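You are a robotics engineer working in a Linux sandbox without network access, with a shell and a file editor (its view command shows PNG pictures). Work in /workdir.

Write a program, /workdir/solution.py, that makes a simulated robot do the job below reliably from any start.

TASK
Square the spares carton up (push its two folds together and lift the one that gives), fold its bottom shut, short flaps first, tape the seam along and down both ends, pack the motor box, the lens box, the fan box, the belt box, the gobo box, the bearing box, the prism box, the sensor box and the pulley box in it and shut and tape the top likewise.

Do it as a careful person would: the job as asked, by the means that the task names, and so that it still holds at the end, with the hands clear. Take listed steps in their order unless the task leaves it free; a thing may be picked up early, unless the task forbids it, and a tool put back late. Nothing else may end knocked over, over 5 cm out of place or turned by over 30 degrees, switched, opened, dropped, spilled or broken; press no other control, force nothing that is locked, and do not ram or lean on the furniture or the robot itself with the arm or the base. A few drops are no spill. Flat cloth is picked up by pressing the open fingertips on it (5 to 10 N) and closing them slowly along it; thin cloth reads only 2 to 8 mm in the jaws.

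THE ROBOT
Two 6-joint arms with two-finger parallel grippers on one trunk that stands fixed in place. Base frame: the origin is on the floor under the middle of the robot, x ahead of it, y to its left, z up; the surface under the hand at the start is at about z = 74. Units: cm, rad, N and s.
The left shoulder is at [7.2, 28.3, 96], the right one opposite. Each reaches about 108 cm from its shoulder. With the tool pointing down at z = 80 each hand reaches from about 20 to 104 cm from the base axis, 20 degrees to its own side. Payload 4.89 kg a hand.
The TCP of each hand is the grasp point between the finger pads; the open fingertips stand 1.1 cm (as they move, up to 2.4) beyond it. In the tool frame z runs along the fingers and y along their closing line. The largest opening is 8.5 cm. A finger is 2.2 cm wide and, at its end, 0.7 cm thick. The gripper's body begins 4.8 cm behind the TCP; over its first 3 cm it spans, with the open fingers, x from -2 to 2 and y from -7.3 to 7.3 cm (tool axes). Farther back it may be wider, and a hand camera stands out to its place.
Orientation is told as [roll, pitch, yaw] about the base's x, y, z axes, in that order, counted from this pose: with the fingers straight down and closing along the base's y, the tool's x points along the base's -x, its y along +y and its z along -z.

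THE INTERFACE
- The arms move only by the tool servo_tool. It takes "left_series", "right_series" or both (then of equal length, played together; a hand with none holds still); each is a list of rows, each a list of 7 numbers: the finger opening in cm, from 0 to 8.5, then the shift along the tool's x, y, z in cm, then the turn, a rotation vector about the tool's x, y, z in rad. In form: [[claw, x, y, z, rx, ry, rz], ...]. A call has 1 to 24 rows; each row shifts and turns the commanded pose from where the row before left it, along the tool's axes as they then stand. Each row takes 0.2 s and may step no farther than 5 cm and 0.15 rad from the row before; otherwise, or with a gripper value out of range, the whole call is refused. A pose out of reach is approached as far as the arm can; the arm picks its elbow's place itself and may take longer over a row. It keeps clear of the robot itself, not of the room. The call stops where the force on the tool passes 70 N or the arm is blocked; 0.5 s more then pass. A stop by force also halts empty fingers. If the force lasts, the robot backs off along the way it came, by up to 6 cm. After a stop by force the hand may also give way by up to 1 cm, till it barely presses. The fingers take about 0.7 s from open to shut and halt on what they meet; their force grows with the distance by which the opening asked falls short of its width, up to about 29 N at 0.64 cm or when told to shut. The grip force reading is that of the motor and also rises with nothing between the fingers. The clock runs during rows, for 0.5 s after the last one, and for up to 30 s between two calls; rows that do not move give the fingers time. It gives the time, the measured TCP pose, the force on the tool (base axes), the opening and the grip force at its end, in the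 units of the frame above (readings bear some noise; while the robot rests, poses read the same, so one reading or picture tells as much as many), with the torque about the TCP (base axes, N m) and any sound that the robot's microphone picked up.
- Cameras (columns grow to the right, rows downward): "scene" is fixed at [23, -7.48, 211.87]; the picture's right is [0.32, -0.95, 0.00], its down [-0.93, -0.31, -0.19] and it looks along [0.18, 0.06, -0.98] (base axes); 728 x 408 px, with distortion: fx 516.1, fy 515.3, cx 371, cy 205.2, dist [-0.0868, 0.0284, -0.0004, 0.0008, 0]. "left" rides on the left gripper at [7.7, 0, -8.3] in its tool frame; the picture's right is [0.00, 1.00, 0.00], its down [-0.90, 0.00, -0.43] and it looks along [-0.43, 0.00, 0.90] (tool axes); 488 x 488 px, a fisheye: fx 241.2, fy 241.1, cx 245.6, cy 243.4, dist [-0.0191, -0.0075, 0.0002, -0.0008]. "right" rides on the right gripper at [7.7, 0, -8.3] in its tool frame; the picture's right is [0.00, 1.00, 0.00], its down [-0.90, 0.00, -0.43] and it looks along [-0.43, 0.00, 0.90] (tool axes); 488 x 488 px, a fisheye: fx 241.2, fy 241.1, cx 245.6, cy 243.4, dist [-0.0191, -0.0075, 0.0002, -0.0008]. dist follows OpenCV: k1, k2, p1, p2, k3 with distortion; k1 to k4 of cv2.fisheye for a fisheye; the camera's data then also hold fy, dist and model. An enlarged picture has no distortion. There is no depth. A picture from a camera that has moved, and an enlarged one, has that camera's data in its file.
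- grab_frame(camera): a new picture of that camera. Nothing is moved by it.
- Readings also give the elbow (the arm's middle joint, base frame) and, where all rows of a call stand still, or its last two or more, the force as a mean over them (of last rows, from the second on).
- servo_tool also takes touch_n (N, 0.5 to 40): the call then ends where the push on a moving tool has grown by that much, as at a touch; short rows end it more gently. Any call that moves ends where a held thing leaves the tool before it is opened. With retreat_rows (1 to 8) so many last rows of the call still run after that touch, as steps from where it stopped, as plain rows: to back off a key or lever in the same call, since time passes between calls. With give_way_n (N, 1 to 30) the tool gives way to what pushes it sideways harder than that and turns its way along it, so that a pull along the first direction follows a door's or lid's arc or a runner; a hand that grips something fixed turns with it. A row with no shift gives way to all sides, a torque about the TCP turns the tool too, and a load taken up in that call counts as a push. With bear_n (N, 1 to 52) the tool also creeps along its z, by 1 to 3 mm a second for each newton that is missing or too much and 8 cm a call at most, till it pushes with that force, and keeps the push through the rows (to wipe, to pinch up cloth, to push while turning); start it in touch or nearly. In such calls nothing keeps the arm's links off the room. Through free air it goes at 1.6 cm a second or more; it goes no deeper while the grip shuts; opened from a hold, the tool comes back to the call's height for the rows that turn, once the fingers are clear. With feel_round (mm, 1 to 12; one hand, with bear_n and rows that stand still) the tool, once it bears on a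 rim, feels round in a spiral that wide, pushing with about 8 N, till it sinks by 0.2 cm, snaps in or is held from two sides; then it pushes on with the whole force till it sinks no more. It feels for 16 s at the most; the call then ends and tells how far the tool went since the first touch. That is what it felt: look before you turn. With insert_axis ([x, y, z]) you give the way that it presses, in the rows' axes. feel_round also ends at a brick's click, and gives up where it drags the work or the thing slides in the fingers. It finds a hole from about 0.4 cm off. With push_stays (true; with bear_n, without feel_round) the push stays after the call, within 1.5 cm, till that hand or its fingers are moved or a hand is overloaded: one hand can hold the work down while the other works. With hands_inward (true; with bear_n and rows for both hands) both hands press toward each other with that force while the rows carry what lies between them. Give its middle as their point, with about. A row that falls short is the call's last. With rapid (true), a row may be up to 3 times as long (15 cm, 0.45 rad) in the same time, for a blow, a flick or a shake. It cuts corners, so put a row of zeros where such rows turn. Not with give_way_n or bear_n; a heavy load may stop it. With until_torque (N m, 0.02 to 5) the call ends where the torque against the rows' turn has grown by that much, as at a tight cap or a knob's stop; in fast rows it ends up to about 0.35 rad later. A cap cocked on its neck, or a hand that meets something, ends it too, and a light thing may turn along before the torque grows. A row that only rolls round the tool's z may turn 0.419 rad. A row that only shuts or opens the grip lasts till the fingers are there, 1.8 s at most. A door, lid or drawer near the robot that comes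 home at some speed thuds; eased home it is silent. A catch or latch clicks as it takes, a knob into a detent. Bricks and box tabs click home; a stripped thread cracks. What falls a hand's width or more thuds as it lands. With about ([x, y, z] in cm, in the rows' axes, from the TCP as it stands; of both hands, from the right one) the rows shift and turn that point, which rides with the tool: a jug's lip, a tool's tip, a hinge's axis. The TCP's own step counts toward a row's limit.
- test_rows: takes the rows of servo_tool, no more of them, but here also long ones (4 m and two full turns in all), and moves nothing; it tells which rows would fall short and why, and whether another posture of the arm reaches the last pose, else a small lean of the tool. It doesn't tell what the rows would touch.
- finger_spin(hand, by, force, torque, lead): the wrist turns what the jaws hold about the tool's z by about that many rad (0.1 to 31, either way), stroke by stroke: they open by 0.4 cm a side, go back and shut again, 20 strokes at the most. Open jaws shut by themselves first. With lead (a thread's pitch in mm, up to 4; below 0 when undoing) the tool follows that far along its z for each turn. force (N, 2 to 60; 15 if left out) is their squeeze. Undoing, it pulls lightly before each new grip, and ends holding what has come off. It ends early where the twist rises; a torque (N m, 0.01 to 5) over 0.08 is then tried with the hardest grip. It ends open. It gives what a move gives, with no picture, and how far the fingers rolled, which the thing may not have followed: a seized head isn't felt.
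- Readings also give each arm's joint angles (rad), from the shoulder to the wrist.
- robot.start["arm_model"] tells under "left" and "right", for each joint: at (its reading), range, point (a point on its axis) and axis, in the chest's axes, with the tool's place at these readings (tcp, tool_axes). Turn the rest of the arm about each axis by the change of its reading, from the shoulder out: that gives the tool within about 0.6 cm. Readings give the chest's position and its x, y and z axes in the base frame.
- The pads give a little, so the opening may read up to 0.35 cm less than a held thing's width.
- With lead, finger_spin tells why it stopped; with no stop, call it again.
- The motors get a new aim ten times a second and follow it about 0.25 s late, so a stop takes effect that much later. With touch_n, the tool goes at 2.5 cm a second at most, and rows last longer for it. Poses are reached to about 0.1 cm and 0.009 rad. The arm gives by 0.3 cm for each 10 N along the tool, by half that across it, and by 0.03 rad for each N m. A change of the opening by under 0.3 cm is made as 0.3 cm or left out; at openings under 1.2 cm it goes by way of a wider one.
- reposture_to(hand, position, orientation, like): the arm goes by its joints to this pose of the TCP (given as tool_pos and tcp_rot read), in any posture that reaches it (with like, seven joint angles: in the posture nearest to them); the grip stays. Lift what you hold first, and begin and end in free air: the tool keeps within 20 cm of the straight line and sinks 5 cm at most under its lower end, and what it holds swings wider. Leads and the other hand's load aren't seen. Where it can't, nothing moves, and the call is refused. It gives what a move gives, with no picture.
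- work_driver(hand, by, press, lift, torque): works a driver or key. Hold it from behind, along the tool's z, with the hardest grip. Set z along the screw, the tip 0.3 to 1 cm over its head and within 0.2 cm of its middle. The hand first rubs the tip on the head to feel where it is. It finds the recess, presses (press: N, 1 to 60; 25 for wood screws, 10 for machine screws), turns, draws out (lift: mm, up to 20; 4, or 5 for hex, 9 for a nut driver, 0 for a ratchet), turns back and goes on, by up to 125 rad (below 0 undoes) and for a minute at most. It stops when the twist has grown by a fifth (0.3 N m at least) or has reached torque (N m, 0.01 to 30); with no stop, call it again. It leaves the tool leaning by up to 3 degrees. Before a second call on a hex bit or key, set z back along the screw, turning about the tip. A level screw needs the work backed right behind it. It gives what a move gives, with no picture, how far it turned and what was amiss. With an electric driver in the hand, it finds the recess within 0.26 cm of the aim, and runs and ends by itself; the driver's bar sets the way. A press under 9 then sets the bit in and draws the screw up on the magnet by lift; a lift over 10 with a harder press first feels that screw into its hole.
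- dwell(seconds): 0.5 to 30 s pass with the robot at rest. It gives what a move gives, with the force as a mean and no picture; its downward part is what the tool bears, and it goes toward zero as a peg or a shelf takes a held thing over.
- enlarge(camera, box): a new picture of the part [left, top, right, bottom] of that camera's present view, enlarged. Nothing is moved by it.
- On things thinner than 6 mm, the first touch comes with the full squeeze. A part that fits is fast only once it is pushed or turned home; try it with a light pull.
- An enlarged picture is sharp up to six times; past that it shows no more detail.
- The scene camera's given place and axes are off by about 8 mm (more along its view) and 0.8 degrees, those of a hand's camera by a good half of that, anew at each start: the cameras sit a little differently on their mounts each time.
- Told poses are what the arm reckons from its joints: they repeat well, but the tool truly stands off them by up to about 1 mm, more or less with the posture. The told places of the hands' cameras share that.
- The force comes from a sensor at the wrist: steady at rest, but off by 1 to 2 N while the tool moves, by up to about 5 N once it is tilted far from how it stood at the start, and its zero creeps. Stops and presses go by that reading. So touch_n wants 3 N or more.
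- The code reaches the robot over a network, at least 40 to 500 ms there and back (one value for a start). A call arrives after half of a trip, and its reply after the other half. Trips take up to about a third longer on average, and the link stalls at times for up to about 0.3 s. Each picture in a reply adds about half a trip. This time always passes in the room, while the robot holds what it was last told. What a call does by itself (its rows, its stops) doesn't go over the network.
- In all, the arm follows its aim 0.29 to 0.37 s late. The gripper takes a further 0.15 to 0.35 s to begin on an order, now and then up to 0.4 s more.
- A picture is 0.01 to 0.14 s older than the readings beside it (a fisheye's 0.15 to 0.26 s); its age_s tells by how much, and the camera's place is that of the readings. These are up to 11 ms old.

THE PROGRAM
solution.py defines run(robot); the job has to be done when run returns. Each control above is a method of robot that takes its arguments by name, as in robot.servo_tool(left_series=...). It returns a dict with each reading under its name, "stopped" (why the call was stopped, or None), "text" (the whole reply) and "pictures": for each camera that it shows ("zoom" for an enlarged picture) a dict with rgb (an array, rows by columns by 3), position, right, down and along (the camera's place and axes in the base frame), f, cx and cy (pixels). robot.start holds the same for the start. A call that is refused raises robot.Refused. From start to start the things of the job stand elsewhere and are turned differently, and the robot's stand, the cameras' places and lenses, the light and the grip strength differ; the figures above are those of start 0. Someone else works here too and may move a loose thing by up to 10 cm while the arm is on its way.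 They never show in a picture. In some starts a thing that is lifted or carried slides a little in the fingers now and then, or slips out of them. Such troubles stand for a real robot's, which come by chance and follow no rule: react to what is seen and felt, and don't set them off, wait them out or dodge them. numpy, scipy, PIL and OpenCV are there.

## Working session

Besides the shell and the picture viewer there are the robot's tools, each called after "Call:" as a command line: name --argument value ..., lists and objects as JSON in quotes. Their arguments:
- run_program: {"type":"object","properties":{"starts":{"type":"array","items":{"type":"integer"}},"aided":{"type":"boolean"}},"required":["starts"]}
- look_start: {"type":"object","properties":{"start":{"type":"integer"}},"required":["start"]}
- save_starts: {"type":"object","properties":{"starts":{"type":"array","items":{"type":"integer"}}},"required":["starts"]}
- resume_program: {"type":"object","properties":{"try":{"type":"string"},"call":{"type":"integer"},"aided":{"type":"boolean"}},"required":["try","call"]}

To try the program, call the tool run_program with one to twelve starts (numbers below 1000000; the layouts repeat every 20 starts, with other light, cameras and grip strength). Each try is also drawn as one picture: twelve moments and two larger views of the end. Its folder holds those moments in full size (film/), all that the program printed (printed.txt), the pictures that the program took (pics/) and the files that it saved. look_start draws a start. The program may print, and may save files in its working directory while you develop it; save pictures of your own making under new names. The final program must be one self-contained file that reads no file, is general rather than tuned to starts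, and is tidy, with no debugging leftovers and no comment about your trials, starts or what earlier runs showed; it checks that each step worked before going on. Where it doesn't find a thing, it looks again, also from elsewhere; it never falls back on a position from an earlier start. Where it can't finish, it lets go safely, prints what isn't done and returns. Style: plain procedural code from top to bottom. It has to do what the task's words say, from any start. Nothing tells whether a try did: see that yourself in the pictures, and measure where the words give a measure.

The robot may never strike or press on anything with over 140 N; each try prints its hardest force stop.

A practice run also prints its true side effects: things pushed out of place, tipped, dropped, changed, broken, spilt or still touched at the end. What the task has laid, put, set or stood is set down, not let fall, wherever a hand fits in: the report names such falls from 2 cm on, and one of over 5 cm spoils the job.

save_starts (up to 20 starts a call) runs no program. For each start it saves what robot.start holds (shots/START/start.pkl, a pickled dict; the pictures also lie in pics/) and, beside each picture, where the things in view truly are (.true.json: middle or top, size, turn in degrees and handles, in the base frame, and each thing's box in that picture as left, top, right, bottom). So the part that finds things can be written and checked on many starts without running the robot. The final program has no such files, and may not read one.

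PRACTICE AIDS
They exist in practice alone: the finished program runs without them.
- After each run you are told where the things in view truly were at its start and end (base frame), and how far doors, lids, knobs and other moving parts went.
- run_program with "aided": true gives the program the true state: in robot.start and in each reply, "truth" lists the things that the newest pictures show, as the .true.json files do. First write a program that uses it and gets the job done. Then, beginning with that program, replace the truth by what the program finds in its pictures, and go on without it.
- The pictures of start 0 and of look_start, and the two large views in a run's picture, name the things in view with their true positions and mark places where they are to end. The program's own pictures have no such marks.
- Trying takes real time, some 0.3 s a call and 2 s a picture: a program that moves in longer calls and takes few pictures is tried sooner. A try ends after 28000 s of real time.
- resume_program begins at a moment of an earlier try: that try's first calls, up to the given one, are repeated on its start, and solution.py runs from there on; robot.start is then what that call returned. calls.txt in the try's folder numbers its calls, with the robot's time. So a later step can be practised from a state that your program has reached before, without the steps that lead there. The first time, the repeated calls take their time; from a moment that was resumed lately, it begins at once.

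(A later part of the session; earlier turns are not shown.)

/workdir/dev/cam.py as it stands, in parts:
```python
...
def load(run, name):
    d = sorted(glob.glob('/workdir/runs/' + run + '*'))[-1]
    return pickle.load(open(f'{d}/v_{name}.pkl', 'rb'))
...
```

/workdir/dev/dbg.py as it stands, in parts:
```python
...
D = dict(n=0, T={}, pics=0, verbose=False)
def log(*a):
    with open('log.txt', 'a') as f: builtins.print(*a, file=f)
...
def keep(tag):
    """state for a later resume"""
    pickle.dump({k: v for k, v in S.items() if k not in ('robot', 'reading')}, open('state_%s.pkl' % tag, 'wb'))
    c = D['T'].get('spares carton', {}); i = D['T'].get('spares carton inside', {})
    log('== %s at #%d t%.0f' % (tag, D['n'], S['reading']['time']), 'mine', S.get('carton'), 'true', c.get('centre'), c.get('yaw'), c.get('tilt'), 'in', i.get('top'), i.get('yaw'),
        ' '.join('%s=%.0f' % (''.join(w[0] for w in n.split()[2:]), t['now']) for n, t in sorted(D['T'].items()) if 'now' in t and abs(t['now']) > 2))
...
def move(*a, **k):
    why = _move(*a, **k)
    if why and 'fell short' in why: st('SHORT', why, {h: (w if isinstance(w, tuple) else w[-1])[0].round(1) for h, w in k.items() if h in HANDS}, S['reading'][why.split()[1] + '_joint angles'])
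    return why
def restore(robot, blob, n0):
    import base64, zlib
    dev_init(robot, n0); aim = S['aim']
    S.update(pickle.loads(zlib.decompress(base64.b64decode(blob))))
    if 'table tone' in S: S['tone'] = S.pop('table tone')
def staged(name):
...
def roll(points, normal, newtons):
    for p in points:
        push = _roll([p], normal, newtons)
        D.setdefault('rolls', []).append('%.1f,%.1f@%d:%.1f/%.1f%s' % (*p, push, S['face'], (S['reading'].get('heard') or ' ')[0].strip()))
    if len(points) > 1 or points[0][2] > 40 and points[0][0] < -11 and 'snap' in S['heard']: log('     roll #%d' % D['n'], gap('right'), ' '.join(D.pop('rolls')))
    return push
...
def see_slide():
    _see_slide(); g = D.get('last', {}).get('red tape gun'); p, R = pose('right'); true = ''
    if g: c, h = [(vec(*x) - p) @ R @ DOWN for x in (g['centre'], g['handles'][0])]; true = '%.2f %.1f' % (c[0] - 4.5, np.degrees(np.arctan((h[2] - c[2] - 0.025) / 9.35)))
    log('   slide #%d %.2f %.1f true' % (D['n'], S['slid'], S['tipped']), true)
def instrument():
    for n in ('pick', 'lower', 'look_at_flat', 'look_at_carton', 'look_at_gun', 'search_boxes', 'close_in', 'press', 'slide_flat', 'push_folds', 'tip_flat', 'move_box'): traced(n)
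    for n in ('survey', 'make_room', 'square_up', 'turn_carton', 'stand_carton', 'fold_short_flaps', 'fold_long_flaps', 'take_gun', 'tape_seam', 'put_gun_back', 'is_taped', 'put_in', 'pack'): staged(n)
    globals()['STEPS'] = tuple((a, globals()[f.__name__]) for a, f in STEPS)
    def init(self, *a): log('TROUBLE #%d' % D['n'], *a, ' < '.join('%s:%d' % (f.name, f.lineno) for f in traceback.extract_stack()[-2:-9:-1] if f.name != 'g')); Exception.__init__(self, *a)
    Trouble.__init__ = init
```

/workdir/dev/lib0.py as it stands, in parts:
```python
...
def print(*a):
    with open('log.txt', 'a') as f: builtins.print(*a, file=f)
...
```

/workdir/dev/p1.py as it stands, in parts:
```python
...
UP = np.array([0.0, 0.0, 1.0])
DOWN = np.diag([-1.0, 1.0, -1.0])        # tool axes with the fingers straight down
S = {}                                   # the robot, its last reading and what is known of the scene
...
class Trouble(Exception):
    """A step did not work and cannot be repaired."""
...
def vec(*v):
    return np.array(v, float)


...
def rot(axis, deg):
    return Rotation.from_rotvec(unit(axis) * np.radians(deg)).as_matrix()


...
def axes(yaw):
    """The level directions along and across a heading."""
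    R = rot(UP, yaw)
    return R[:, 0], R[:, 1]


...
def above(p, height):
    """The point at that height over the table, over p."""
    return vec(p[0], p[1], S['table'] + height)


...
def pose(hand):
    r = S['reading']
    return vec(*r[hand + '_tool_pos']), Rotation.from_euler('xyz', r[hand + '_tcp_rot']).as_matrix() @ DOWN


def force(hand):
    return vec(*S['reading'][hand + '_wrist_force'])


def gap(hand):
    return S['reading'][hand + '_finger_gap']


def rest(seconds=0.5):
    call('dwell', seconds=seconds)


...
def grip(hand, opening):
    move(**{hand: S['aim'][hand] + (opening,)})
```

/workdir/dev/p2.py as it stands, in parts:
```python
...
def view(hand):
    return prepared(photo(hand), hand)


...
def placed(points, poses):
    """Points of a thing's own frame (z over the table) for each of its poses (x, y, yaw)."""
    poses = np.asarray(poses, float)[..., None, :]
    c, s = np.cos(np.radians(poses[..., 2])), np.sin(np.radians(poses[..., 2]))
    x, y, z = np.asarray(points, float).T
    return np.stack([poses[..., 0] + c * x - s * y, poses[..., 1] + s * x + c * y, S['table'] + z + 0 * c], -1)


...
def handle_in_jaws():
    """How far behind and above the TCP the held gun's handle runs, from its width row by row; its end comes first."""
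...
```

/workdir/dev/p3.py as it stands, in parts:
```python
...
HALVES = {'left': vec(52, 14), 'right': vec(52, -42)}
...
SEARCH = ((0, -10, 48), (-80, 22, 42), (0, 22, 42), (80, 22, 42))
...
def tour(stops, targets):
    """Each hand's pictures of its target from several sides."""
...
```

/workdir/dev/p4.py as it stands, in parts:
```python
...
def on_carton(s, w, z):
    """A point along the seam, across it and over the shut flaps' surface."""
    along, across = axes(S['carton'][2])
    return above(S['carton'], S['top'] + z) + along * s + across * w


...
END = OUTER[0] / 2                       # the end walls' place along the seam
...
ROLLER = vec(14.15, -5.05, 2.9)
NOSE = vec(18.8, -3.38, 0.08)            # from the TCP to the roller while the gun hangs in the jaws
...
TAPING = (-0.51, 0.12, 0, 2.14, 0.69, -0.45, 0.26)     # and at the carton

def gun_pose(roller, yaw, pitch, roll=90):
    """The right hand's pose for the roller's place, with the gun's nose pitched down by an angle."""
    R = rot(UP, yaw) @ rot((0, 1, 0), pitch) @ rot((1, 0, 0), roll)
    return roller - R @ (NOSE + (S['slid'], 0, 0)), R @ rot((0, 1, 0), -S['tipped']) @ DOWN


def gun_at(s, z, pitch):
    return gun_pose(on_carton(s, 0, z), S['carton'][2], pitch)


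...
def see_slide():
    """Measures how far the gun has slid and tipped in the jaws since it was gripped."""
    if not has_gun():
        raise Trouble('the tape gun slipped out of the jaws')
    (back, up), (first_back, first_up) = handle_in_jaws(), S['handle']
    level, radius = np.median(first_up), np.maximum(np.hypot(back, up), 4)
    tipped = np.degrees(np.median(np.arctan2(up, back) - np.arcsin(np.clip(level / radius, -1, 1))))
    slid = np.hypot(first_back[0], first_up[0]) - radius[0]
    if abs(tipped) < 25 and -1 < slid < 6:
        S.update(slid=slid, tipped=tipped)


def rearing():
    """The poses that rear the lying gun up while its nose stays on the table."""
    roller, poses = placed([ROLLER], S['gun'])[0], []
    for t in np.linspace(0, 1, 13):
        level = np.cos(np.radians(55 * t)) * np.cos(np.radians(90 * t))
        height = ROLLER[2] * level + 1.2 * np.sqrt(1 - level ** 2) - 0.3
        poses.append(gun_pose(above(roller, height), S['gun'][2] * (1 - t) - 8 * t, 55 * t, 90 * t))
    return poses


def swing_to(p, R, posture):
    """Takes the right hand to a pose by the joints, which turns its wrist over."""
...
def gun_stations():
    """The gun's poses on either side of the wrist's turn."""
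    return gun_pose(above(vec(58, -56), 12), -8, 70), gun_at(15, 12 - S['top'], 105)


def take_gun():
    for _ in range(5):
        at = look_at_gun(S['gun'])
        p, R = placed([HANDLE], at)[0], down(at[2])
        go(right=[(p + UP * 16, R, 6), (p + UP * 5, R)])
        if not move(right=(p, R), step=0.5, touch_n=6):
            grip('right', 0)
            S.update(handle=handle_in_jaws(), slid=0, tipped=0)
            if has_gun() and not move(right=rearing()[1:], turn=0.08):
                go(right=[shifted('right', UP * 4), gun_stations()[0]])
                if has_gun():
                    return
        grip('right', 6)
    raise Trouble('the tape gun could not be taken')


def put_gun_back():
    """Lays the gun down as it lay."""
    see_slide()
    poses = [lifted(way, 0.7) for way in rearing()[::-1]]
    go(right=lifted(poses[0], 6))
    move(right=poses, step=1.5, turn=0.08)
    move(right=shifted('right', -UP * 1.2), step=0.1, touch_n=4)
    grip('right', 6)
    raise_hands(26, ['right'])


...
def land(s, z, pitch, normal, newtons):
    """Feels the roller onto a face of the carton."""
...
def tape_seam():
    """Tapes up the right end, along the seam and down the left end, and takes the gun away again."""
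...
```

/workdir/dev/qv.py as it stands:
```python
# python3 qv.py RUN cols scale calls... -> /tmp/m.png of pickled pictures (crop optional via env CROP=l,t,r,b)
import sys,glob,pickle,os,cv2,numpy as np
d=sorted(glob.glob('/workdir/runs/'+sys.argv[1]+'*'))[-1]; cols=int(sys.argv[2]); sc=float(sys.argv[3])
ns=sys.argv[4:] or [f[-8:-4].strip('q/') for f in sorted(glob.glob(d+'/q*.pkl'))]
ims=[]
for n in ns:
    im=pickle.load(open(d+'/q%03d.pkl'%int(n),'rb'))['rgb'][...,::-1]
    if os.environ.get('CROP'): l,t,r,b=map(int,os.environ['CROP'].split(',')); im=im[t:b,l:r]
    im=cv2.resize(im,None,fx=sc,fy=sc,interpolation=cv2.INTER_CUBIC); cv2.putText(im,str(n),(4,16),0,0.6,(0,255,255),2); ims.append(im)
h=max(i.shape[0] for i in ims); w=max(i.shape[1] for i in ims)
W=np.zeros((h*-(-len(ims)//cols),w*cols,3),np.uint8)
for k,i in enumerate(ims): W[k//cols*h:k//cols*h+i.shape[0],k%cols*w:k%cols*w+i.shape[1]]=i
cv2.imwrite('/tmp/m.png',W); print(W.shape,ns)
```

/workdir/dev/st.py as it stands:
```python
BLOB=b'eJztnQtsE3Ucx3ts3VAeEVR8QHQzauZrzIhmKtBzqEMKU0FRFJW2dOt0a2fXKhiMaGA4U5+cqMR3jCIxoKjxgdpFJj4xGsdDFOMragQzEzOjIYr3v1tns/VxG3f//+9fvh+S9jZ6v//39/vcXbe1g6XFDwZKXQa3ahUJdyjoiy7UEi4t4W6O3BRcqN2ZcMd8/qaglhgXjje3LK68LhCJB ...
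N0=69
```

View /workdir/runs/074_start108/film.png

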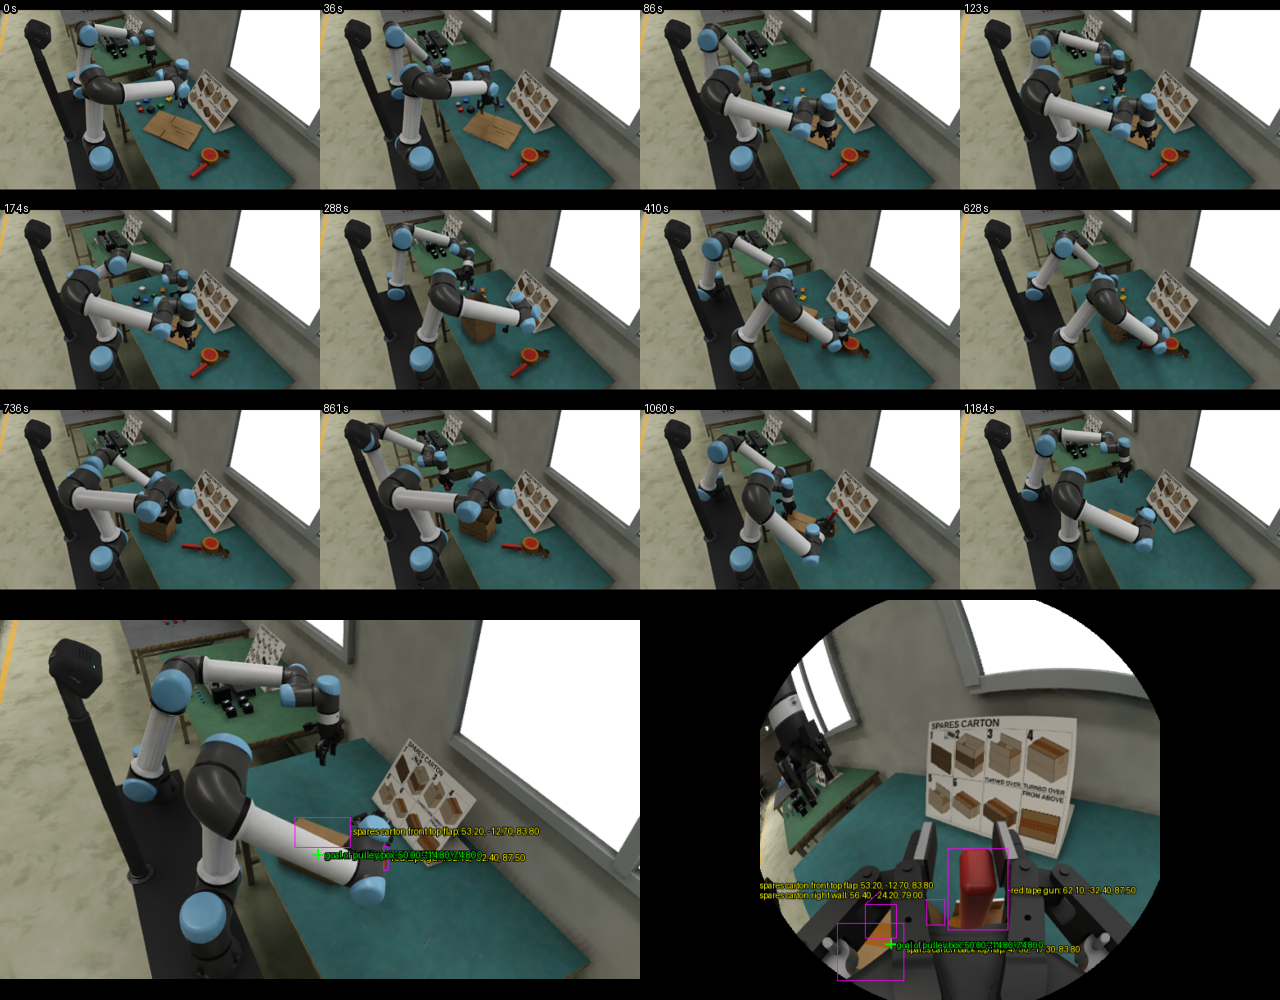

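```bash
cd /workdir/dev && sed -i "s/move_box\\\\('\\\\w+', 30/move_box.{5,12}, 30/" lg.py && python3 lg.py 074 260; grep -n "look_at_gun\|put_gun_back" ../runs/074_start108/log.txt | cut -c1-200; grep -n "look_at_gun" ../runs/073_start108/log.txt | cut -c1-200; sed -n 50,75p ../runs/074_start108/log.txt | cut -c1-300
```

```text
##### 074_start108 END #707
   #89 SHORT t148 L [81.6 -5.  96.7] [ 0.   0.7 -0.7] 5.96 R [ 48. -54. 104.] [-0.2 -0.3  0.1] 8.53   the left hand fell short {'left': array([82.5, -5.8, 96.7])} [0.405, 1.243, 0.0, 0.042, 1.29, 1.571, -0.546]
   #94 servo t157 L [78.3  0.5 81.3] [ 0.2  0.3 -1. ] 2.69 R [ 48. -54. 104.] [-0.5  0.   0.1] 8.53 stopped in row 4 (left hand): the held thing left the tool;  
   #101 SHORT t169 L [82.  -4.2 96.7] [ 0.4  0.6 -0.1] 5.12 R [ 48. -54. 104.] [0.  0.  0.2] 8.53   the left hand fell short {'left': array([82.7, -5.8, 96.7])} [0.394, 1.237, 0.0, 0.049, 1.29, 1.569, -0.564]
   #212 servo t385 L [46.  -9.9 92.7] [-1.9  1.   6.6] 7.12 R [ 66.9 -54.2  89.5] [-2.2 -0.7 -1.7] 0.0 stopped in row 23 (right hand): the held thing left the tool 
   #695 reposture_to REFUSED it found no way there; nothing moved
   #696 reposture_to REFUSED it found no way there; nothing moved
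   #697 reposture_to REFUSED it found no way there; nothing moved
   #698 reposture_to REFUSED it found no way there; nothing moved
   #699 reposture_to REFUSED it found no way there; nothing moved
   #700 reposture_to REFUSED it found no way there; nothing moved
   #701 reposture_to REFUSED it found no way there; nothing moved
   #702 reposture_to REFUSED it found no way there; nothing moved
   TROUBLE #702 the right arm could not turn its wrist over swing_to:1163 < tape_seam:1289 < seal:1322 < shut_top:1441 < run:1463 < run:1569
    pick:15 slide_flat:1 push_folds:1 turn_carton:6 look_at_carton:11 look_at_gun:3 fold_long_flaps:2 tape_seam:1 put_in:9
    rips [4, 1, 8, 0, 0, 3, 4, 1, 8, 0, 0, 3] snaps 2 tape [0.53]
    flapF ['3.69', '3.9'] slid [] table [73.96]
48:  look_at_gun() #206 -> [ 65.16 -54.59  13.8 ]
50:  look_at_gun() #222 -> [ 71.   -44.41 -33.58]
68:== put_gun_back1 at #326 t551 mine [ 50.77 -15.02 -55.07] true [44.3, -19.9, 86.4] -54.0 90 in [50.5, -15.4, 90.6] -54.0 bbf=90 bw=91 fbf=90 lbf=90 lw=89 rbf=90 rw=89
135:  look_at_gun() #600 -> [ 70.92 -44.24 -33.47]
48:  look_at_gun() #225 -> [ 65.13 -54.59  13.63]
73:  look_at_gun() #355 -> [ 64.68 -54.38  14.26]
156:  look_at_gun() #731 -> [ 64.48 -54.22  14.86]
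  look_at_gun() #222 -> [ 71.   -44.41 -33.58]
== take_gun1 at #229 t419 mine [ 50.77 -15.02 -55.07] true [44.4, -19.7, 86.4] -54.0 90 in [50.7, -15.2, 90.6] -54.0 bbf=88 bw=91 fbf=89 lbf=90 lw=89 rbf=90 rw=89
  press('left', 16) #233 -> -0.36625439954617
   slide #236 0.08 1.0 true 0.13 1.7
     roll #252 2.25 11.3,-5.4@110:0.3/1.9 11.3,-5.4@110:2.1/1.6 11.3,-5.4@110:3.5/1.3 11.3,-5.4@110:4.3/1.2 11.3,-5.4@110:4.8/1.2 11.3,-4.7@110:4.3/1.1r 11.3,-4.1@110:4.2/1.0 11.3,-3.4@110:4.6/0.9r 11.3,-2.7@110:5.2/0.9 11.3,-2.1@110:5.2/0.8 11.3,-1.4@110:4.7/0.8r 11.3,-0.7@110:5.3/0.8 11.3,-0.1@110
   slide #256 0.12 0.9 true 0.16 1.2
     roll #267 2.21 10.6,0.0@70:1.0/1.9 10.6,0.0@70:0.7/1.6 10.6,0.0@70:0.9/1.3 10.6,0.0@70:2.9/1.1 10.6,0.0@70:10.9/1.0 10.4,0.0@70:7.9/1.0 10.0,0.0@70:9.1/1.0 9.0,0.0@70:9.1/1.0 8.0,0.0@70:8.7/1.0r
#268 servo t462 L [ 48.4  -8.2 100. ] [-0.8 -0.2 -0.8] 7.16 R [ 53.4 -18.6 111.2] [-0.9 -0.6 -3.4] 2.21 stopped in row 3 (left hand): the held thing left the tool;  
     roll #277 2.21 6.5,0.0@66:9.2/1.0r 4.5,0.0@66:9.1/1.0r 2.0,0.0@66:8.9/1.0r -0.5,0.0@66:9.0/1.0r -3.0,0.0@66:9.2/1.0r -5.5,0.0@66:8.6/1.0r -8.0,0.0@66:9.6/1.0r -9.5,0.0@66:8.7/1.0r
     roll #279 2.21 -10.0,0.0@50:5.7/1.0 -10.0,0.0@30:5.6/1.1
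  press('left', 28) #285 -> -0.1826520000692207
     roll #287 2.21 -11.0,0.0@30:3.4/0.9 -11.8,0.0@30:0.5/0.7
   slide #291 0.09 -0.3 true 0.15 1.3
#312 servo t521 L [ 54.2 -20.   92.7] [-2.4  2.1 25.6] 7.25 R [ 38.2   3.  103.4] [-3.5  4.2 -4.6] 2.21  snap
     roll #312 2.21 -11.3,-1.0@5:0.2/2.0 -11.3,-1.0@5:0.5/1.7 -11.3,-1.0@5:0.4/1.4 -11.3,-1.0@5:0.3/1.1 -11.3,-1.0@5:3.7/0.9 -11.3,-1.3@5:3.6/0.9 -11.3,-1.6@5:4.1/0.8r -11.3,-2.0@5:5.0/0.8 -11.3,-2.3@5:4.4/0.8r -11.3,-2.7@5:4.6/0.8 -11.3,-3.0@5:4.0/0.8 -11.3,-3.4@6:4.9/0.8 -11.3,-3.7@7:5.5/0.8 -11.3
#314 servo t524 L [ 56.2 -18.5  99. ] [ 0.2  0.5 -0.6] 6.93 R [ 36.1   6.1 102.6] [-0.2 -0.4 -4.4] 2.21 stopped in row 3 (left hand): the held thing left the tool;  
== tape_seam1 at #318 t535 mine [ 50.77 -15.02 -55.07] true [44.3, -19.9, 86.4] -54.0 90 in [50.5, -15.4, 90.6] -54.0 bbf=90 bw=91 fbf=90 lbf=90 lw=89 rbf=90 rw=89
   slide #320 0.06 -1.1 true 0.13 -0.2
== put_gun_back1 at #326 t551 mine [ 50.77 -15.02 -55.07] true [44.3, -19.9, 86.4] -54.0 90 in [50.5, -15.4, 90.6] -54.0 bbf=90 bw=91 fbf=90 lbf=90 lw=89 rbf=90 rw=89
  look_at_carton() #331 -> 0
== is_taped1 at #336 t562 mine [ 50.64 -15.44 -54.4 ] true [44.3, -19.9, 86.4] -54.0 90 in [50.5, -15.4, 90.6] -54.0 bbf=90 bw=91 fbf=90 lbf=90 lw=89 rbf=90 rw=89
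     -> True [0.71 0.84 0.82 0.78 0.75 0.72 0.68 0.7  0.68 0.73 0.79 0.57 0.53 0.54 0.59 0.86 0.85 0.82 0.82]
  close_in(10.9, 14) #340 -> 10.69575004910048
== turn_carton3 at #345 t580 mine [ 50. -15. -87.] true [42.3, -15.5, 86.4] -86.0 90 in [50.0, -15.0, 90.6] -86.0 bbf=90 bw=91 fbf=90 lbf=90 lw=89 rbf=90 rw=89
     -> [0] 
  look_at_carton() #350 -> 0
```

```bash
cd /workdir/runs && ls 074_start108 | grep -v "^q" | head -30; sed -n 624,633p 074_start108/calls.txt | cut -c1-250; grep -n "#27[0-9]\|#28[0-9]\|take_gun1" 073_start125/log.txt | cut -c1-600
```

```text
calls.txt
film
film.png
log.txt
pics
printed.txt
solution.py
state_fold_long_flaps1.pkl
state_fold_long_flaps2.pkl
state_fold_short_flaps1.pkl
state_fold_short_flaps2.pkl
state_is_taped1.pkl
state_make_room1.pkl
state_pack1.pkl
state_put_gun_back1.pkl
state_put_in1.pkl
state_put_in2.pkl
state_put_in3.pkl
state_put_in4.pkl
state_put_in5.pkl
state_put_in6.pkl
state_put_in7.pkl
state_put_in8.pkl
state_put_in9.pkl
state_square_up1.pkl
state_stand_carton1.pkl
state_stand_carton2.pkl
state_stand_carton3.pkl
state_stand_carton4.pkl
state_survey1.pkl
624 1075.6 s servo_tool
625 1076.6 s servo_tool
626 1077.5 s servo_tool
627 1078.5 s servo_tool
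628 1082.1 s servo_tool
629 1083.2 s servo_tool
630 1084.3 s dwell
631 1084.4 s grab_frame
632 1085.7 s servo_tool
633 1086.8 s dwell
58:== take_gun1 at #260 t478 mine [ 50.94 -15.08 -55.74] true [44.7, -19.3, 86.4] -55.0 90 in [51.0, -14.9, 90.6] -55.0 bbf=90 bw=92 fbf=90 lbf=90 lw=88 rbf=90 rw=88
60:     roll #280 2.2 11.3,-5.4@110:0.5/1.9 11.3,-5.4@110:0.8/1.6 11.3,-5.4@110:3.1/1.3 11.3,-5.4@110:4.5/1.1 11.3,-5.4@110:5.4/1.1 11.3,-5.4@110:5.2/1.1 11.3,-4.7@110:4.4/1.0r 11.3,-4.1@110:4.9/1.0 11.3,-3.4@110:4.7/0.9r 11.3,-2.7@110:5.5/0.9 11.3,-2.1@110:5.3/0.9 11.3,-1.4@110:4.7/0.8r 11.3,-0.7@110:5.4/0.8 11.3,-0.1@110:5.4/0.8 11.3,0.6@110:0.1/0.5r
61:#281 servo t502 L [46.  -9.5 92.7] [-2.3  0.7  6.4] 7.15 R [ 60.6 -29.1 111.1] [ 3.3 -2.8 -1.8] 0.0 stopped in row 7 (right hand): the held thing left the tool; snap
```

```bash
cd /workdir/dev && python3 rs.py 074_start108 take_gun2 && cat > t2.py <<'EOF'
def tq(tag):
    r = S['reading']; R = pose('right')[1]
    f = force('right') - S['idle']; a = axes(S['carton'][2])[0]
    g = D.get('last', {}).get('red tape gun'); p = pose('right')[0]; true = ''
    if g: c, h = [(vec(*x) - p) @ R @ DOWN for x in (g['centre'], g['handles'][0])]; true = '%.2f %.1f' % (c[0] - 4.5, np.degrees(np.arctan((h[2] - c[2] - 0.025) / 9.35)))
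    log(tag, '#%d' % D['n'], 'F s,z,w %.1f %.1f %.1f' % (f @ a, f[2], f @ axes(S['carton'][2])[1]), 'torque tool', vec(*r['right_ft_torque']) @ R, gap('right'), r['right_grasp_force'], r.get('heard'), true)
def run(robot):
    restore(robot, BLOB, N0); instrument()
    swing_to(*gun_stations()[1], TAPING)
    start = min(5.4, S['top'] / 2 - 0.3)
    land(END, -start, 110, (1, 0), 5.5)
    for z in (-start, *np.linspace(-start, 0.6, 10)):
        roll([(END, z, 110)], (1, 0), 5.5); tq('z %.1f' % z)
    view('right'); tq('seen')
    a = vec(END + S['face'] - 0.6, 0.6, 110)
    for b, n in ((vec(11.7, 1.9, 105), 3), (vec(10.8, 2.2, 75), 6), (vec(10.6, 2.8, 70), 2)):
        for t in np.arange(1, n + 1) / n:
            move(right=gun_at(*(a + (b - a) * t)), step=1, turn=0.08); tq('moved')
            view('right'); tq(str((a + (b - a) * t).round(1)))
        a = b
EOF
./mk.sh p1.py p2.py p3.py p4.py p5.py dbg.py st.py t2.py
```

```text
/workdir/runs/074_start108 607
```

Call:
resume_program --try "074_start108" --call 607 --aided true

```text
start 108: the program ran to its end; ended at 1106 s after 55 calls; force stops 0; side effects: sp carton back top is still touched; sp carton front top is still touched; sp gun is still touched; picture: runs/075_start108/film.png
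truly, at the start (base frame, cm): spares carton middle [56.0, -12.6, 74.2], turned -56.0 degrees; motor box middle [53.6, 5.3, 75.8], turned 22.0 degrees; spares carton inside top [52.5, -14.9, 81.8], turned -56.0 degrees; lens box middle [57.5, 33.3, 75.6], turned 26.0 degrees; fan box middle [54.9, 18.3, 75.2], turned 149.0 degrees; belt box middle [72.6, 11.2, 75.1], turned -65.0 degrees; gobo box middle [78.3, 0.4, 75.0], turned 72.0 degrees; bearing box middle [46.5, 9.0, 75.4], turned 140.0 degrees; prism box middle [62.6, 6.3, 75.5], turned -172.0 degrees; sensor box middle [73.2, 24.6, 75.0], turned -26.0 degrees; pulley box middle [47.0, 16.2, 75.3], turned 175.0 degrees; spares carton back wall middle [64.4, -25.0, 75.1], turned to 178.0 degrees (shut 90.0, open 0.0); spares carton back bottom flap middle [57.2, -29.8, 75.1], turned to 0.0 degrees (shut 90.0, open 0.0); spares carton right bottom flap middle [59.5, -32.5, 74.4], turned to -0.0 degrees (shut 90.0, open 0.0); spares carton back top flap middle [71.5, -20.2, 75.1], turned to 0.0 degrees (shut 90.0, open 0.0); spares carton front bottom flap middle [48.8, -17.4, 74.2], turned to 0.0 degrees (shut 90.0, open 0.0)
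truly, at the end (base frame, cm): spares carton middle [56.4, -10.6, 79.0], turned -56.0 degrees; motor box middle [47.3, -10.7, 76.5], turned 35.0 degrees; spares carton inside top [50.0, -14.9, 74.8], turned -56.0 degrees; lens box middle [50.4, -15.3, 75.9], turned 35.0 degrees; fan box middle [53.4, -19.7, 75.9], turned 125.0 degrees; belt box middle [53.3, -19.6, 78.2], turned -55.0 degrees; gobo box middle [47.2, -10.5, 79.3], turned 34.0 degrees; bearing box middle [50.6, -15.2, 78.9], turned -145.0 degrees; prism box middle [53.5, -19.7, 80.8], turned 125.0 degrees; sensor box middle [47.2, -10.4, 81.3], turned -55.0 degrees; pulley box middle [50.5, -15.3, 81.6], turned -145.0 degrees; spares carton left top flap middle [46.0, -8.9, 83.4], turned to 90.0 degrees (shut 90.0, open 0.0); spares carton left wall middle [43.8, -5.8, 79.0], turned to 88.7 degrees (shut 90.0, open 0.0); red tape gun middle [56.5, -23.4, 101.8], turned -30.0 degrees; spares carton front top flap middle [53.2, -12.7, 84.0], turned to 87.2 degrees (shut 90.0, open 0.0); spares carton back top flap middle [47.0, -17.4, 83.8], turned to 90.3 degrees (shut 90.0, open 0.0)
truly, parts that move: spares carton back wall turns from 90 (shut) to 0 (open) degrees: 178 at the start, 69.6 to 178 on the way, 91.2 at the end; spares carton back bottom flap turns from 90 (shut) to 0 (open) degrees: 0 at the start, 0 to 90.3 on the way, 90 at the end; spares carton right bottom flap turns from 90 (shut) to 0 (open) degrees: -0 at the start, -0 to 92.1 on the way, 89.7 at the end; spares carton back top flap turns from 90 (shut) to 0 (open) degrees: 0 at the start, 0 to 90.4 on the way, 90.3 at the end; spares carton front bottom flap turns from 90 (shut) to 0 (open) degrees: 0 at the start, 0 to 90.4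 on the way, 90 at the end; spares carton left top flap turns from 90 (shut) to 0 (open) degrees: 0 at the start, 0 to 90.7 on the way, 90 at the end; spares carton left wall turns from 90 (shut) to 0 (open) degrees: 2 at the start, 2 to 110.4 on the way, 88.7 at the end; spares carton front top flap turns from 90 (shut) to 0 (open) degrees: 0 at the start, 0 to 87.2 on the way, 87.2 at the end
```

```bash
cd /workdir/dev && cut -c1-200 ../runs/075_start108/log.txt | grep -v "^moved"; cd /workdir/runs/074_start108; python3 - <<'EOF'
import pickle,glob
for f in sorted(glob.glob('q*.pkl')):
    n=int(f[1:-4])
    if n in (212,213,209,210,211,225,226,227,603,604,605,236,611):
        q=pickle.load(open(f,'rb')); r=q['reading']; print(n,r['right_grasp_force'],r['right_finger_gap'],r['right_ft_torque'],r['right_wrist_force'])
EOF
```

```text
   slide #611 0.24 3.0 true 0.10 2.9
z -4.8 #617 F s,z,w 4.5 -0.1 0.3 torque tool [ 0.13  0.08 -0.68] 2.21 31.8 rip 0.09 3.0
z -4.8 #618 F s,z,w 4.6 0.0 0.3 torque tool [ 0.14  0.04 -0.72] 2.21 32.0 None 0.08 3.1
z -4.2 #619 F s,z,w 4.3 -1.1 -0.1 torque tool [ 0.12  0.1  -0.78] 2.21 32.0 rip 0.09 3.2
z -3.6 #620 F s,z,w 4.6 -1.0 0.6 torque tool [ 0.06  0.1  -0.89] 2.21 31.9 None 0.05 3.2
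z -3.0 #621 F s,z,w 4.9 -1.2 0.2 torque tool [ 0.11  0.06 -0.9 ] 2.21 31.4 None 0.08 2.8
z -2.4 #622 F s,z,w 5.1 -1.3 0.3 torque tool [ 0.1   0.09 -0.97] 2.21 31.9 None 0.12 3.2
z -1.8 #623 F s,z,w 5.6 -1.3 0.2 torque tool [ 0.13  0.11 -1.02] 2.25 31.6 rip 0.03 2.8
z -1.2 #624 F s,z,w 5.4 -0.2 0.2 torque tool [ 0.08 -0.03 -0.95] 2.25 31.2 None 0.05 2.8
z -0.6 #625 F s,z,w 5.0 -0.3 0.8 torque tool [ 0.03  0.05 -0.95] 2.25 32.1 None 0.06 2.8
z 0.0 #626 F s,z,w 2.6 2.2 -0.1 torque tool [ 0.15  0.08 -0.11] 2.25 31.4 None 0.07 3.1
z 0.6 #627 F s,z,w -0.2 -0.6 0.4 torque tool [ 0.03  0.12 -0.02] 2.21 31.6 rip 0.17 3.0
seen #629 F s,z,w -0.2 -0.6 0.6 torque tool [ 0.06  0.1  -0.03] 2.21 31.5 None 0.07 3.4
[ 11.3   1.  108.3] #632 F s,z,w -0.2 -0.5 0.0 torque tool [ 0.03  0.1  -0.03] 2.21 31.8 None 0.05 3.3
[ 11.5   1.5 106.7] #635 F s,z,w -0.1 -0.6 0.2 torque tool [ 0.07  0.09 -0.01] 2.21 31.9 None 0.09 3.2
[ 11.7   1.9 105. ] #638 F s,z,w -0.3 -0.5 0.3 torque tool [ 0.03  0.09 -0.01] 2.21 31.2 None 0.15 3.1
[ 11.5   2.  100. ] #641 F s,z,w 0.2 -0.7 0.3 torque tool [ 0.09  0.07 -0.  ] 2.21 31.7 None 0.60 12.1
[11.4  2.  95. ] #644 F s,z,w 0.4 -0.3 -0.1 torque tool [0.1  0.01 0.04] 2.21 31.7 None 0.62 12.2
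[11.2  2.  90. ] #647 F s,z,w 0.0 -0.5 0.2 torque tool [0.06 0.06 0.04] 2.21 32.0 None 0.53 11.7
[11.1  2.1 85. ] #650 F s,z,w 0.1 -0.6 0.1 torque tool [0.07 0.08 0.08] 2.21 31.9 None 0.58 11.7
[11.   2.2 80. ] #653 F s,z,w 0.6 -0.7 0.1 torque tool [0.11 0.1  0.11] 2.21 32.4 None 0.62 12.4
[10.8  2.2 75. ] #656 F s,z,w 0.3 -0.5 0.4 torque tool [0.09 0.06 0.12] 2.21 32.1 None 0.58 12.2
[10.7  2.5 72.5] #659 F s,z,w -0.2 -0.5 0.2 torque tool [-0.    0.06  0.14] 2.21 31.8 None 0.59 12.2
[10.6  2.8 70. ] #662 F s,z,w 0.0 -0.4 0.4 torque tool [0.03 0.05 0.16] 2.21 31.8 None 0.61 12.2
211 31.7 2.21 [-0.27, -0.39, -0.26] [0.0, -1.6, 3.2]
227 31.7 2.21 [0.31, -0.13, -0.06] [-1.9, 0.3, 6.2]
236 31.4 2.21 [0.0, -0.04, 0.03] [-0.7, -0.1, -4.2]
605 31.8 2.21 [0.05, 0.17, -0.04] [-1.7, -1.3, 5.9]
611 31.7 2.21 [-0.01, -0.05, 0.06] [-0.6, -0.3, -4.1]
```

```bash
cd /workdir/dev
python3 - <<'EOF'
s=open('p4.py').read()
old=s[s.index("def gun_pose("):s.index("def gun_at(")]
new='''def gun_pose(roller, yaw, pitch, roll=90, slid=0.0, tipped=0.0):
    """The right hand's pose for the roller's place, with the gun's nose pitched down by an angle."""
    R = rot(UP, yaw) @ rot((0, 1, 0), pitch) @ rot((1, 0, 0), roll)
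    return roller - R @ (NOSE + (slid, 0, 0)), R @ rot((0, 1, 0), -tipped) @ DOWN


'''
s=s.replace(old,new)
s=s.replace("return gun_pose(on_carton(s, 0, z), S['carton'][2], pitch)","return gun_pose(on_carton(s, 0, z), S['carton'][2], pitch, 90, *S['slide'])")
s=s.replace("S.update(slid=slid, tipped=tipped)","S['slide'] = slid, tipped")
s=s.replace("S['gun'][2] * (1 - t) - 8 * t, 55 * t, 90 * t))","at[2] * (1 - t) - 8 * t, 55 * t, 90 * t, *S['slide']))")
s=s.replace("def rearing():\n    \"\"\"The poses that rear the lying gun up while","def rearing(at):\n    \"\"\"The poses that rear the gun up from where it lies while")
s=s.replace("placed([ROLLER], S['gun'])[0], []","placed([ROLLER], at)[0], []")
s=s.replace("gun_at(15, 12 - S['top'], 105)","gun_pose(above(on_carton(15, 0, 0), 12), S['carton'][2], 105)")
s=s.replace("S.update(handle=handle_in_jaws(), slid=0, tipped=0)","S.update(handle=handle_in_jaws(), slide=(0, 0))")
s=s.replace("move(right=rearing()[1:]","move(right=rearing(at)[1:]").replace("for way in rearing()[::-1]","for way in rearing(S['gun'])[::-1]")
open('p4.py','w').write(s)
s=open('dbg.py').read()
s=s.replace("(D['n'], S['slid'], S['tipped'])","(D['n'], *S['slide'])")
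s=s.replace("    if 'table tone' in S:","    S.setdefault('slide', (0, 0))\n    if 'table tone' in S:")
open('dbg.py','w').write(s)
EOF
cat > t2.py <<'EOF'
def drop():
    grip('right', 5); rest(2)
    raise Trouble('dropped')
def run(robot):
    restore(robot, BLOB, N0); instrument()
    S['handle'] = handle_in_jaws()
    globals()[WHERE] = drop
    if WHERE == 'station':
        grip('right', 5); rest(2); grip('right', 0)
    else:
        if WHERE == 'edge':
            _land = land
            def l2(s, z, pitch, *a):
                if pitch == PITCH: drop()
                _land(s, z, pitch, *a)
            globals()['land'] = l2
        if WHERE == 'cut':
            _t = tape_left_end
            def t2(): _t(); drop()
            globals()['tape_left_end'] = t2
        tape_seam()
    keep('lost')
    tour(SEARCH, HALVES)
    log(D['T']['red tape gun'])
    keep('toured')
EOF
python3 rs.py 073_start122 take_gun1; echo "WHERE='edge'; PITCH=5" > t3.py; ./mk.sh p1.py p2.py p3.py p4.py p5.py dbg.py st.py t3.py t2.py; for s in 121 123 124 126 127 129 130 132; do grep -h "== take_gun" ../runs/073_start$s/log.txt | cut -c1-22 | tr '\n' ' '; grep -h "look_at_gun" ../runs/073_start$s/log.txt | head -1; done
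```

```text
/workdir/runs/073_start122 245
== take_gun1 at #244 t == take_gun2 at #320 t == take_gun3 at #705 t   look_at_gun() #234 -> [ 44.37 -62.51 -14.66]
== take_gun1 at #242 t == take_gun2 at #615 t   look_at_gun() #232 -> [ 56.64 -54.98   6.83]
== take_gun1 at #189 t == take_gun2 at #563 t   look_at_gun() #180 -> [ 62.19 -42.56 -10.57]
== take_gun1 at #255 t == take_gun2 at #676 t   look_at_gun() #245 -> [ 63.93 -66.01  16.8 ]
== take_gun1 at #188 t == take_gun2 at #564 t   look_at_gun() #178 -> [ 49.42 -43.76  26.88]
== take_gun1 at #255 t == take_gun2 at #623 t   look_at_gun() #245 -> [ 54.9  -51.85   5.53]
== take_gun1 at #216 t == take_gun2 at #590 t   look_at_gun() #206 -> [ 52.96 -55.89  17.45]
== take_gun1 at #229 t == take_gun2 at #597 t   look_at_gun() #219 -> [ 51.91 -54.19  30.13]
```

Call:
resume_program --try "073_start122" --call 245 --aided true

```text
start 122: the program ran to its end; ended at 583 s after 82 calls; force stops 0; side effects: none; picture: runs/076_start122/film.png
truly, at the start (base frame, cm): spares carton middle [52.3, -21.5, 74.2], turned -83.0 degrees; motor box middle [70.0, 3.0, 75.8], turned 0.0 degrees; spares carton inside top [48.1, -22.0, 81.8], turned -83.0 degrees; lens box middle [78.8, 9.7, 75.6], turned 93.0 degrees; fan box middle [46.1, 18.0, 75.2], turned -71.0 degrees; belt box middle [55.7, 12.4, 75.1], turned 49.0 degrees; gobo box middle [62.3, 25.5, 75.0], turned 76.0 degrees; bearing box middle [80.1, -0.8, 75.4], turned -131.0 degrees; prism box middle [54.9, 22.0, 75.5], turned 81.0 degrees; sensor box middle [41.7, -2.6, 75.0], turned -108.0 degrees; pulley box middle [51.1, 0.7, 75.3], turned -124.0 degrees; spares carton back top flap middle [62.7, -35.4, 75.1], turned to 0.0 degrees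 (shut 90.0, open 0.0); spares carton back wall middle [54.1, -36.4, 75.1], turned to 178.0 degrees (shut 90.0, open 0.0); spares carton front top flap middle [60.9, -20.5, 74.2], turned to 0.0 degrees (shut 90.0, open 0.0); spares carton left top flap middle [60.1, -17.0, 74.8], turned to 0.0 degrees (shut 90.0, open 0.0); spares carton left wall middle [51.9, -18.0, 74.8], turned to 2.0 degrees (shut 90.0, open 0.0)
truly, at the end (base frame, cm): spares carton middle [44.2, -19.4, 86.4], turned -55.0 degrees; motor box middle [68.7, 30.9, 75.8], turned 35.0 degrees; spares carton inside top [50.6, -15.1, 90.6], turned -55.0 degrees; lens box middle [68.7, 14.6, 75.6], turned 125.0 degrees; fan box middle [46.1, 18.0, 75.2], turned -71.0 degrees; belt box middle [59.6, 14.8, 75.1], turned 35.0 degrees; gobo box middle [62.3, 25.5, 75.0], turned 76.0 degrees; bearing box middle [55.4, 30.1, 75.4], turned -146.0 degrees; prism box middle [54.9, 22.0, 75.5], turned 81.0 degrees; sensor box middle [39.1, 23.2, 75.0], turned -55.0 degrees; pulley box middle [38.8, 14.5, 75.3], turned -55.0 degrees; spares carton left bottom flap middle [46.4, -9.4, 90.8], turned to 90.0 degrees (shut 90.0, open 0.0); spares carton left wall middle [44.4, -6.1, 86.4], turned to 87.4 degrees (shut 90.0, open 0.0); spares carton back bottom flap middle [54.1, -13.4, 91.2], turned to 90.3 degrees (shut 90.0, open 0.0); spares carton back wall middle [57.3, -11.3, 86.4], turned to 92.6 degrees (shut 90.0, open 0.0); red tape gun middle [39.3, 1.2, 82.7], turned 129.0 degrees
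truly, parts that move: spares carton back top flap turns from 90 (shut) to 0 (open) degrees: 0 at the start, 0 to 0 on the way, 0 at the end; spares carton back wall turns from 90 (shut) to 0 (open) degrees: 178 at the start, 70.3 to 178 on the way, 92.6 at the end; spares carton front top flap turns from 90 (shut) to 0 (open) degrees: 0 at the start, 0 to 0 on the way, 0 at the end; spares carton left top flap turns from 90 (shut) to 0 (open) degrees: 0 at the start, 0 to 0 on the way, 0 at the end; spares carton left wall turns from 90 (shut) to 0 (open) degrees: 2 at the start, 2 to 109.7 on the way, 87.4 at the end; spares carton back bottom flap turns from 90 (shut) to 0 (open) degrees: 0 at the start, -1.5 to 90.3 on the way, 90.3 at the end; spares carton left bottom flap turns from 90 (shut) to 0 (open) degrees: 0 at the start, -0.3 to 92 on the way, 90 at the end; spares carton front bottom flap turns from 90 (shut) to 0 (open) degrees: 0 at the start, 0 to 90.4 on the way, 90.3 at the end
The taping was broken off because dropped.
```

```bash
cd /workdir/dev && tail -12 ../runs/076_start122/log.txt | cut -c1-400; ls ../runs/076_start122/q*.pkl | tail -8 | xargs -n1 basename | tr '\n' ' '; python3 qv.py 076_start122 4 0.7 $(ls ../runs/076_start122/q*.pkl | tail -8 | xargs -n1 basename | tr -dc '0-9\n')
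```

```text
     roll #280 2.21 10.6,0.0@70:0.5/1.9 10.6,0.0@70:0.4/1.6 10.6,0.0@70:0.5/1.3 10.6,0.0@70:1.0/1.0 10.6,0.0@70:8.5/0.9 10.4,0.0@70:7.5/0.9 10.0,0.0@70:9.3/0.9 9.0,0.0@70:9.2/0.9 8.0,0.0@70:8.4/0.9r
#281 servo t508 L [47.2 -9.4 99.5] [-0.3 -0.6  0. ] 7.03 R [ 53.6 -18.6 111.2] [-2.3  0.2  1.9] 2.21 stopped in row 3 (left hand): the held thing left the tool;  
     roll #290 2.21 6.5,0.0@66:12.7/1.0r 4.5,0.0@66:10.3/1.0r 2.0,0.0@66:9.7/1.1r -0.5,0.0@66:7.4/1.0r -3.0,0.0@66:10.2/1.1r -5.5,0.0@66:9.0/1.1r -8.0,0.0@66:7.2/1.0r -9.5,0.0@66:10.2/1.0r
     roll #292 2.21 -10.0,0.0@50:4.8/1.0 -10.0,0.0@30:5.5/1.1
  press('left', 28) #299 -> -0.08747906815792011
     roll #301 2.21 -11.0,0.0@30:4.0/1.0 -11.8,0.0@30:0.5/0.7
#303 servo t544 L [ 54.3 -20.   92.8] [-3.2  3.  26.8] 7.36 R [33.1 11.5 97.1] [-1.7  0.1  2.6] 5.21  snap
TROUBLE #304 dropped drop:1571 < l2:1582 < tape_left_end:1257 < tape_seam:1281 < run:1589 < <module>:74
== tape_seam1 at #310 t561 mine [ 50.9  -14.99 -56.31] true [44.2, -19.4, 86.4] -55.0 90 in [50.6, -15.1, 90.6] -55.0 bbf=90 bw=93 fbf=90 lbf=90 lw=87
== lost at #310 t561 mine [ 50.9  -14.99 -56.31] true [44.2, -19.4, 86.4] -55.0 90 in [50.6, -15.1, 90.6] -55.0 bbf=90 bw=93 fbf=90 lbf=90 lw=87
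{'name': 'red tape gun', 'centre': [39.3, 1.2, 82.7], 'size': [30.7, 12.5, 5.8], 'yaw': 129.0, 'tilt': 90, 'foot_top_z': [67.1, 98.3], 'handles': [[42.4, -2.6, 90.8]]}
== toured at #327 t582 mine [ 50.9  -14.99 -56.31] true [44.2, -19.4, 86.4] -55.0 90 in [50.6, -15.1, 90.6] -55.0 bbf=90 bw=93 fbf=90 lbf=90 lw=87 rbf=90 rw=87
q314.pkl q315.pkl q318.pkl q319.pkl q322.pkl q323.pkl q326.pkl q327.pkl (684, 1368, 3) ['314', '315', '318', '319', '322', '323', '326', '327']
```

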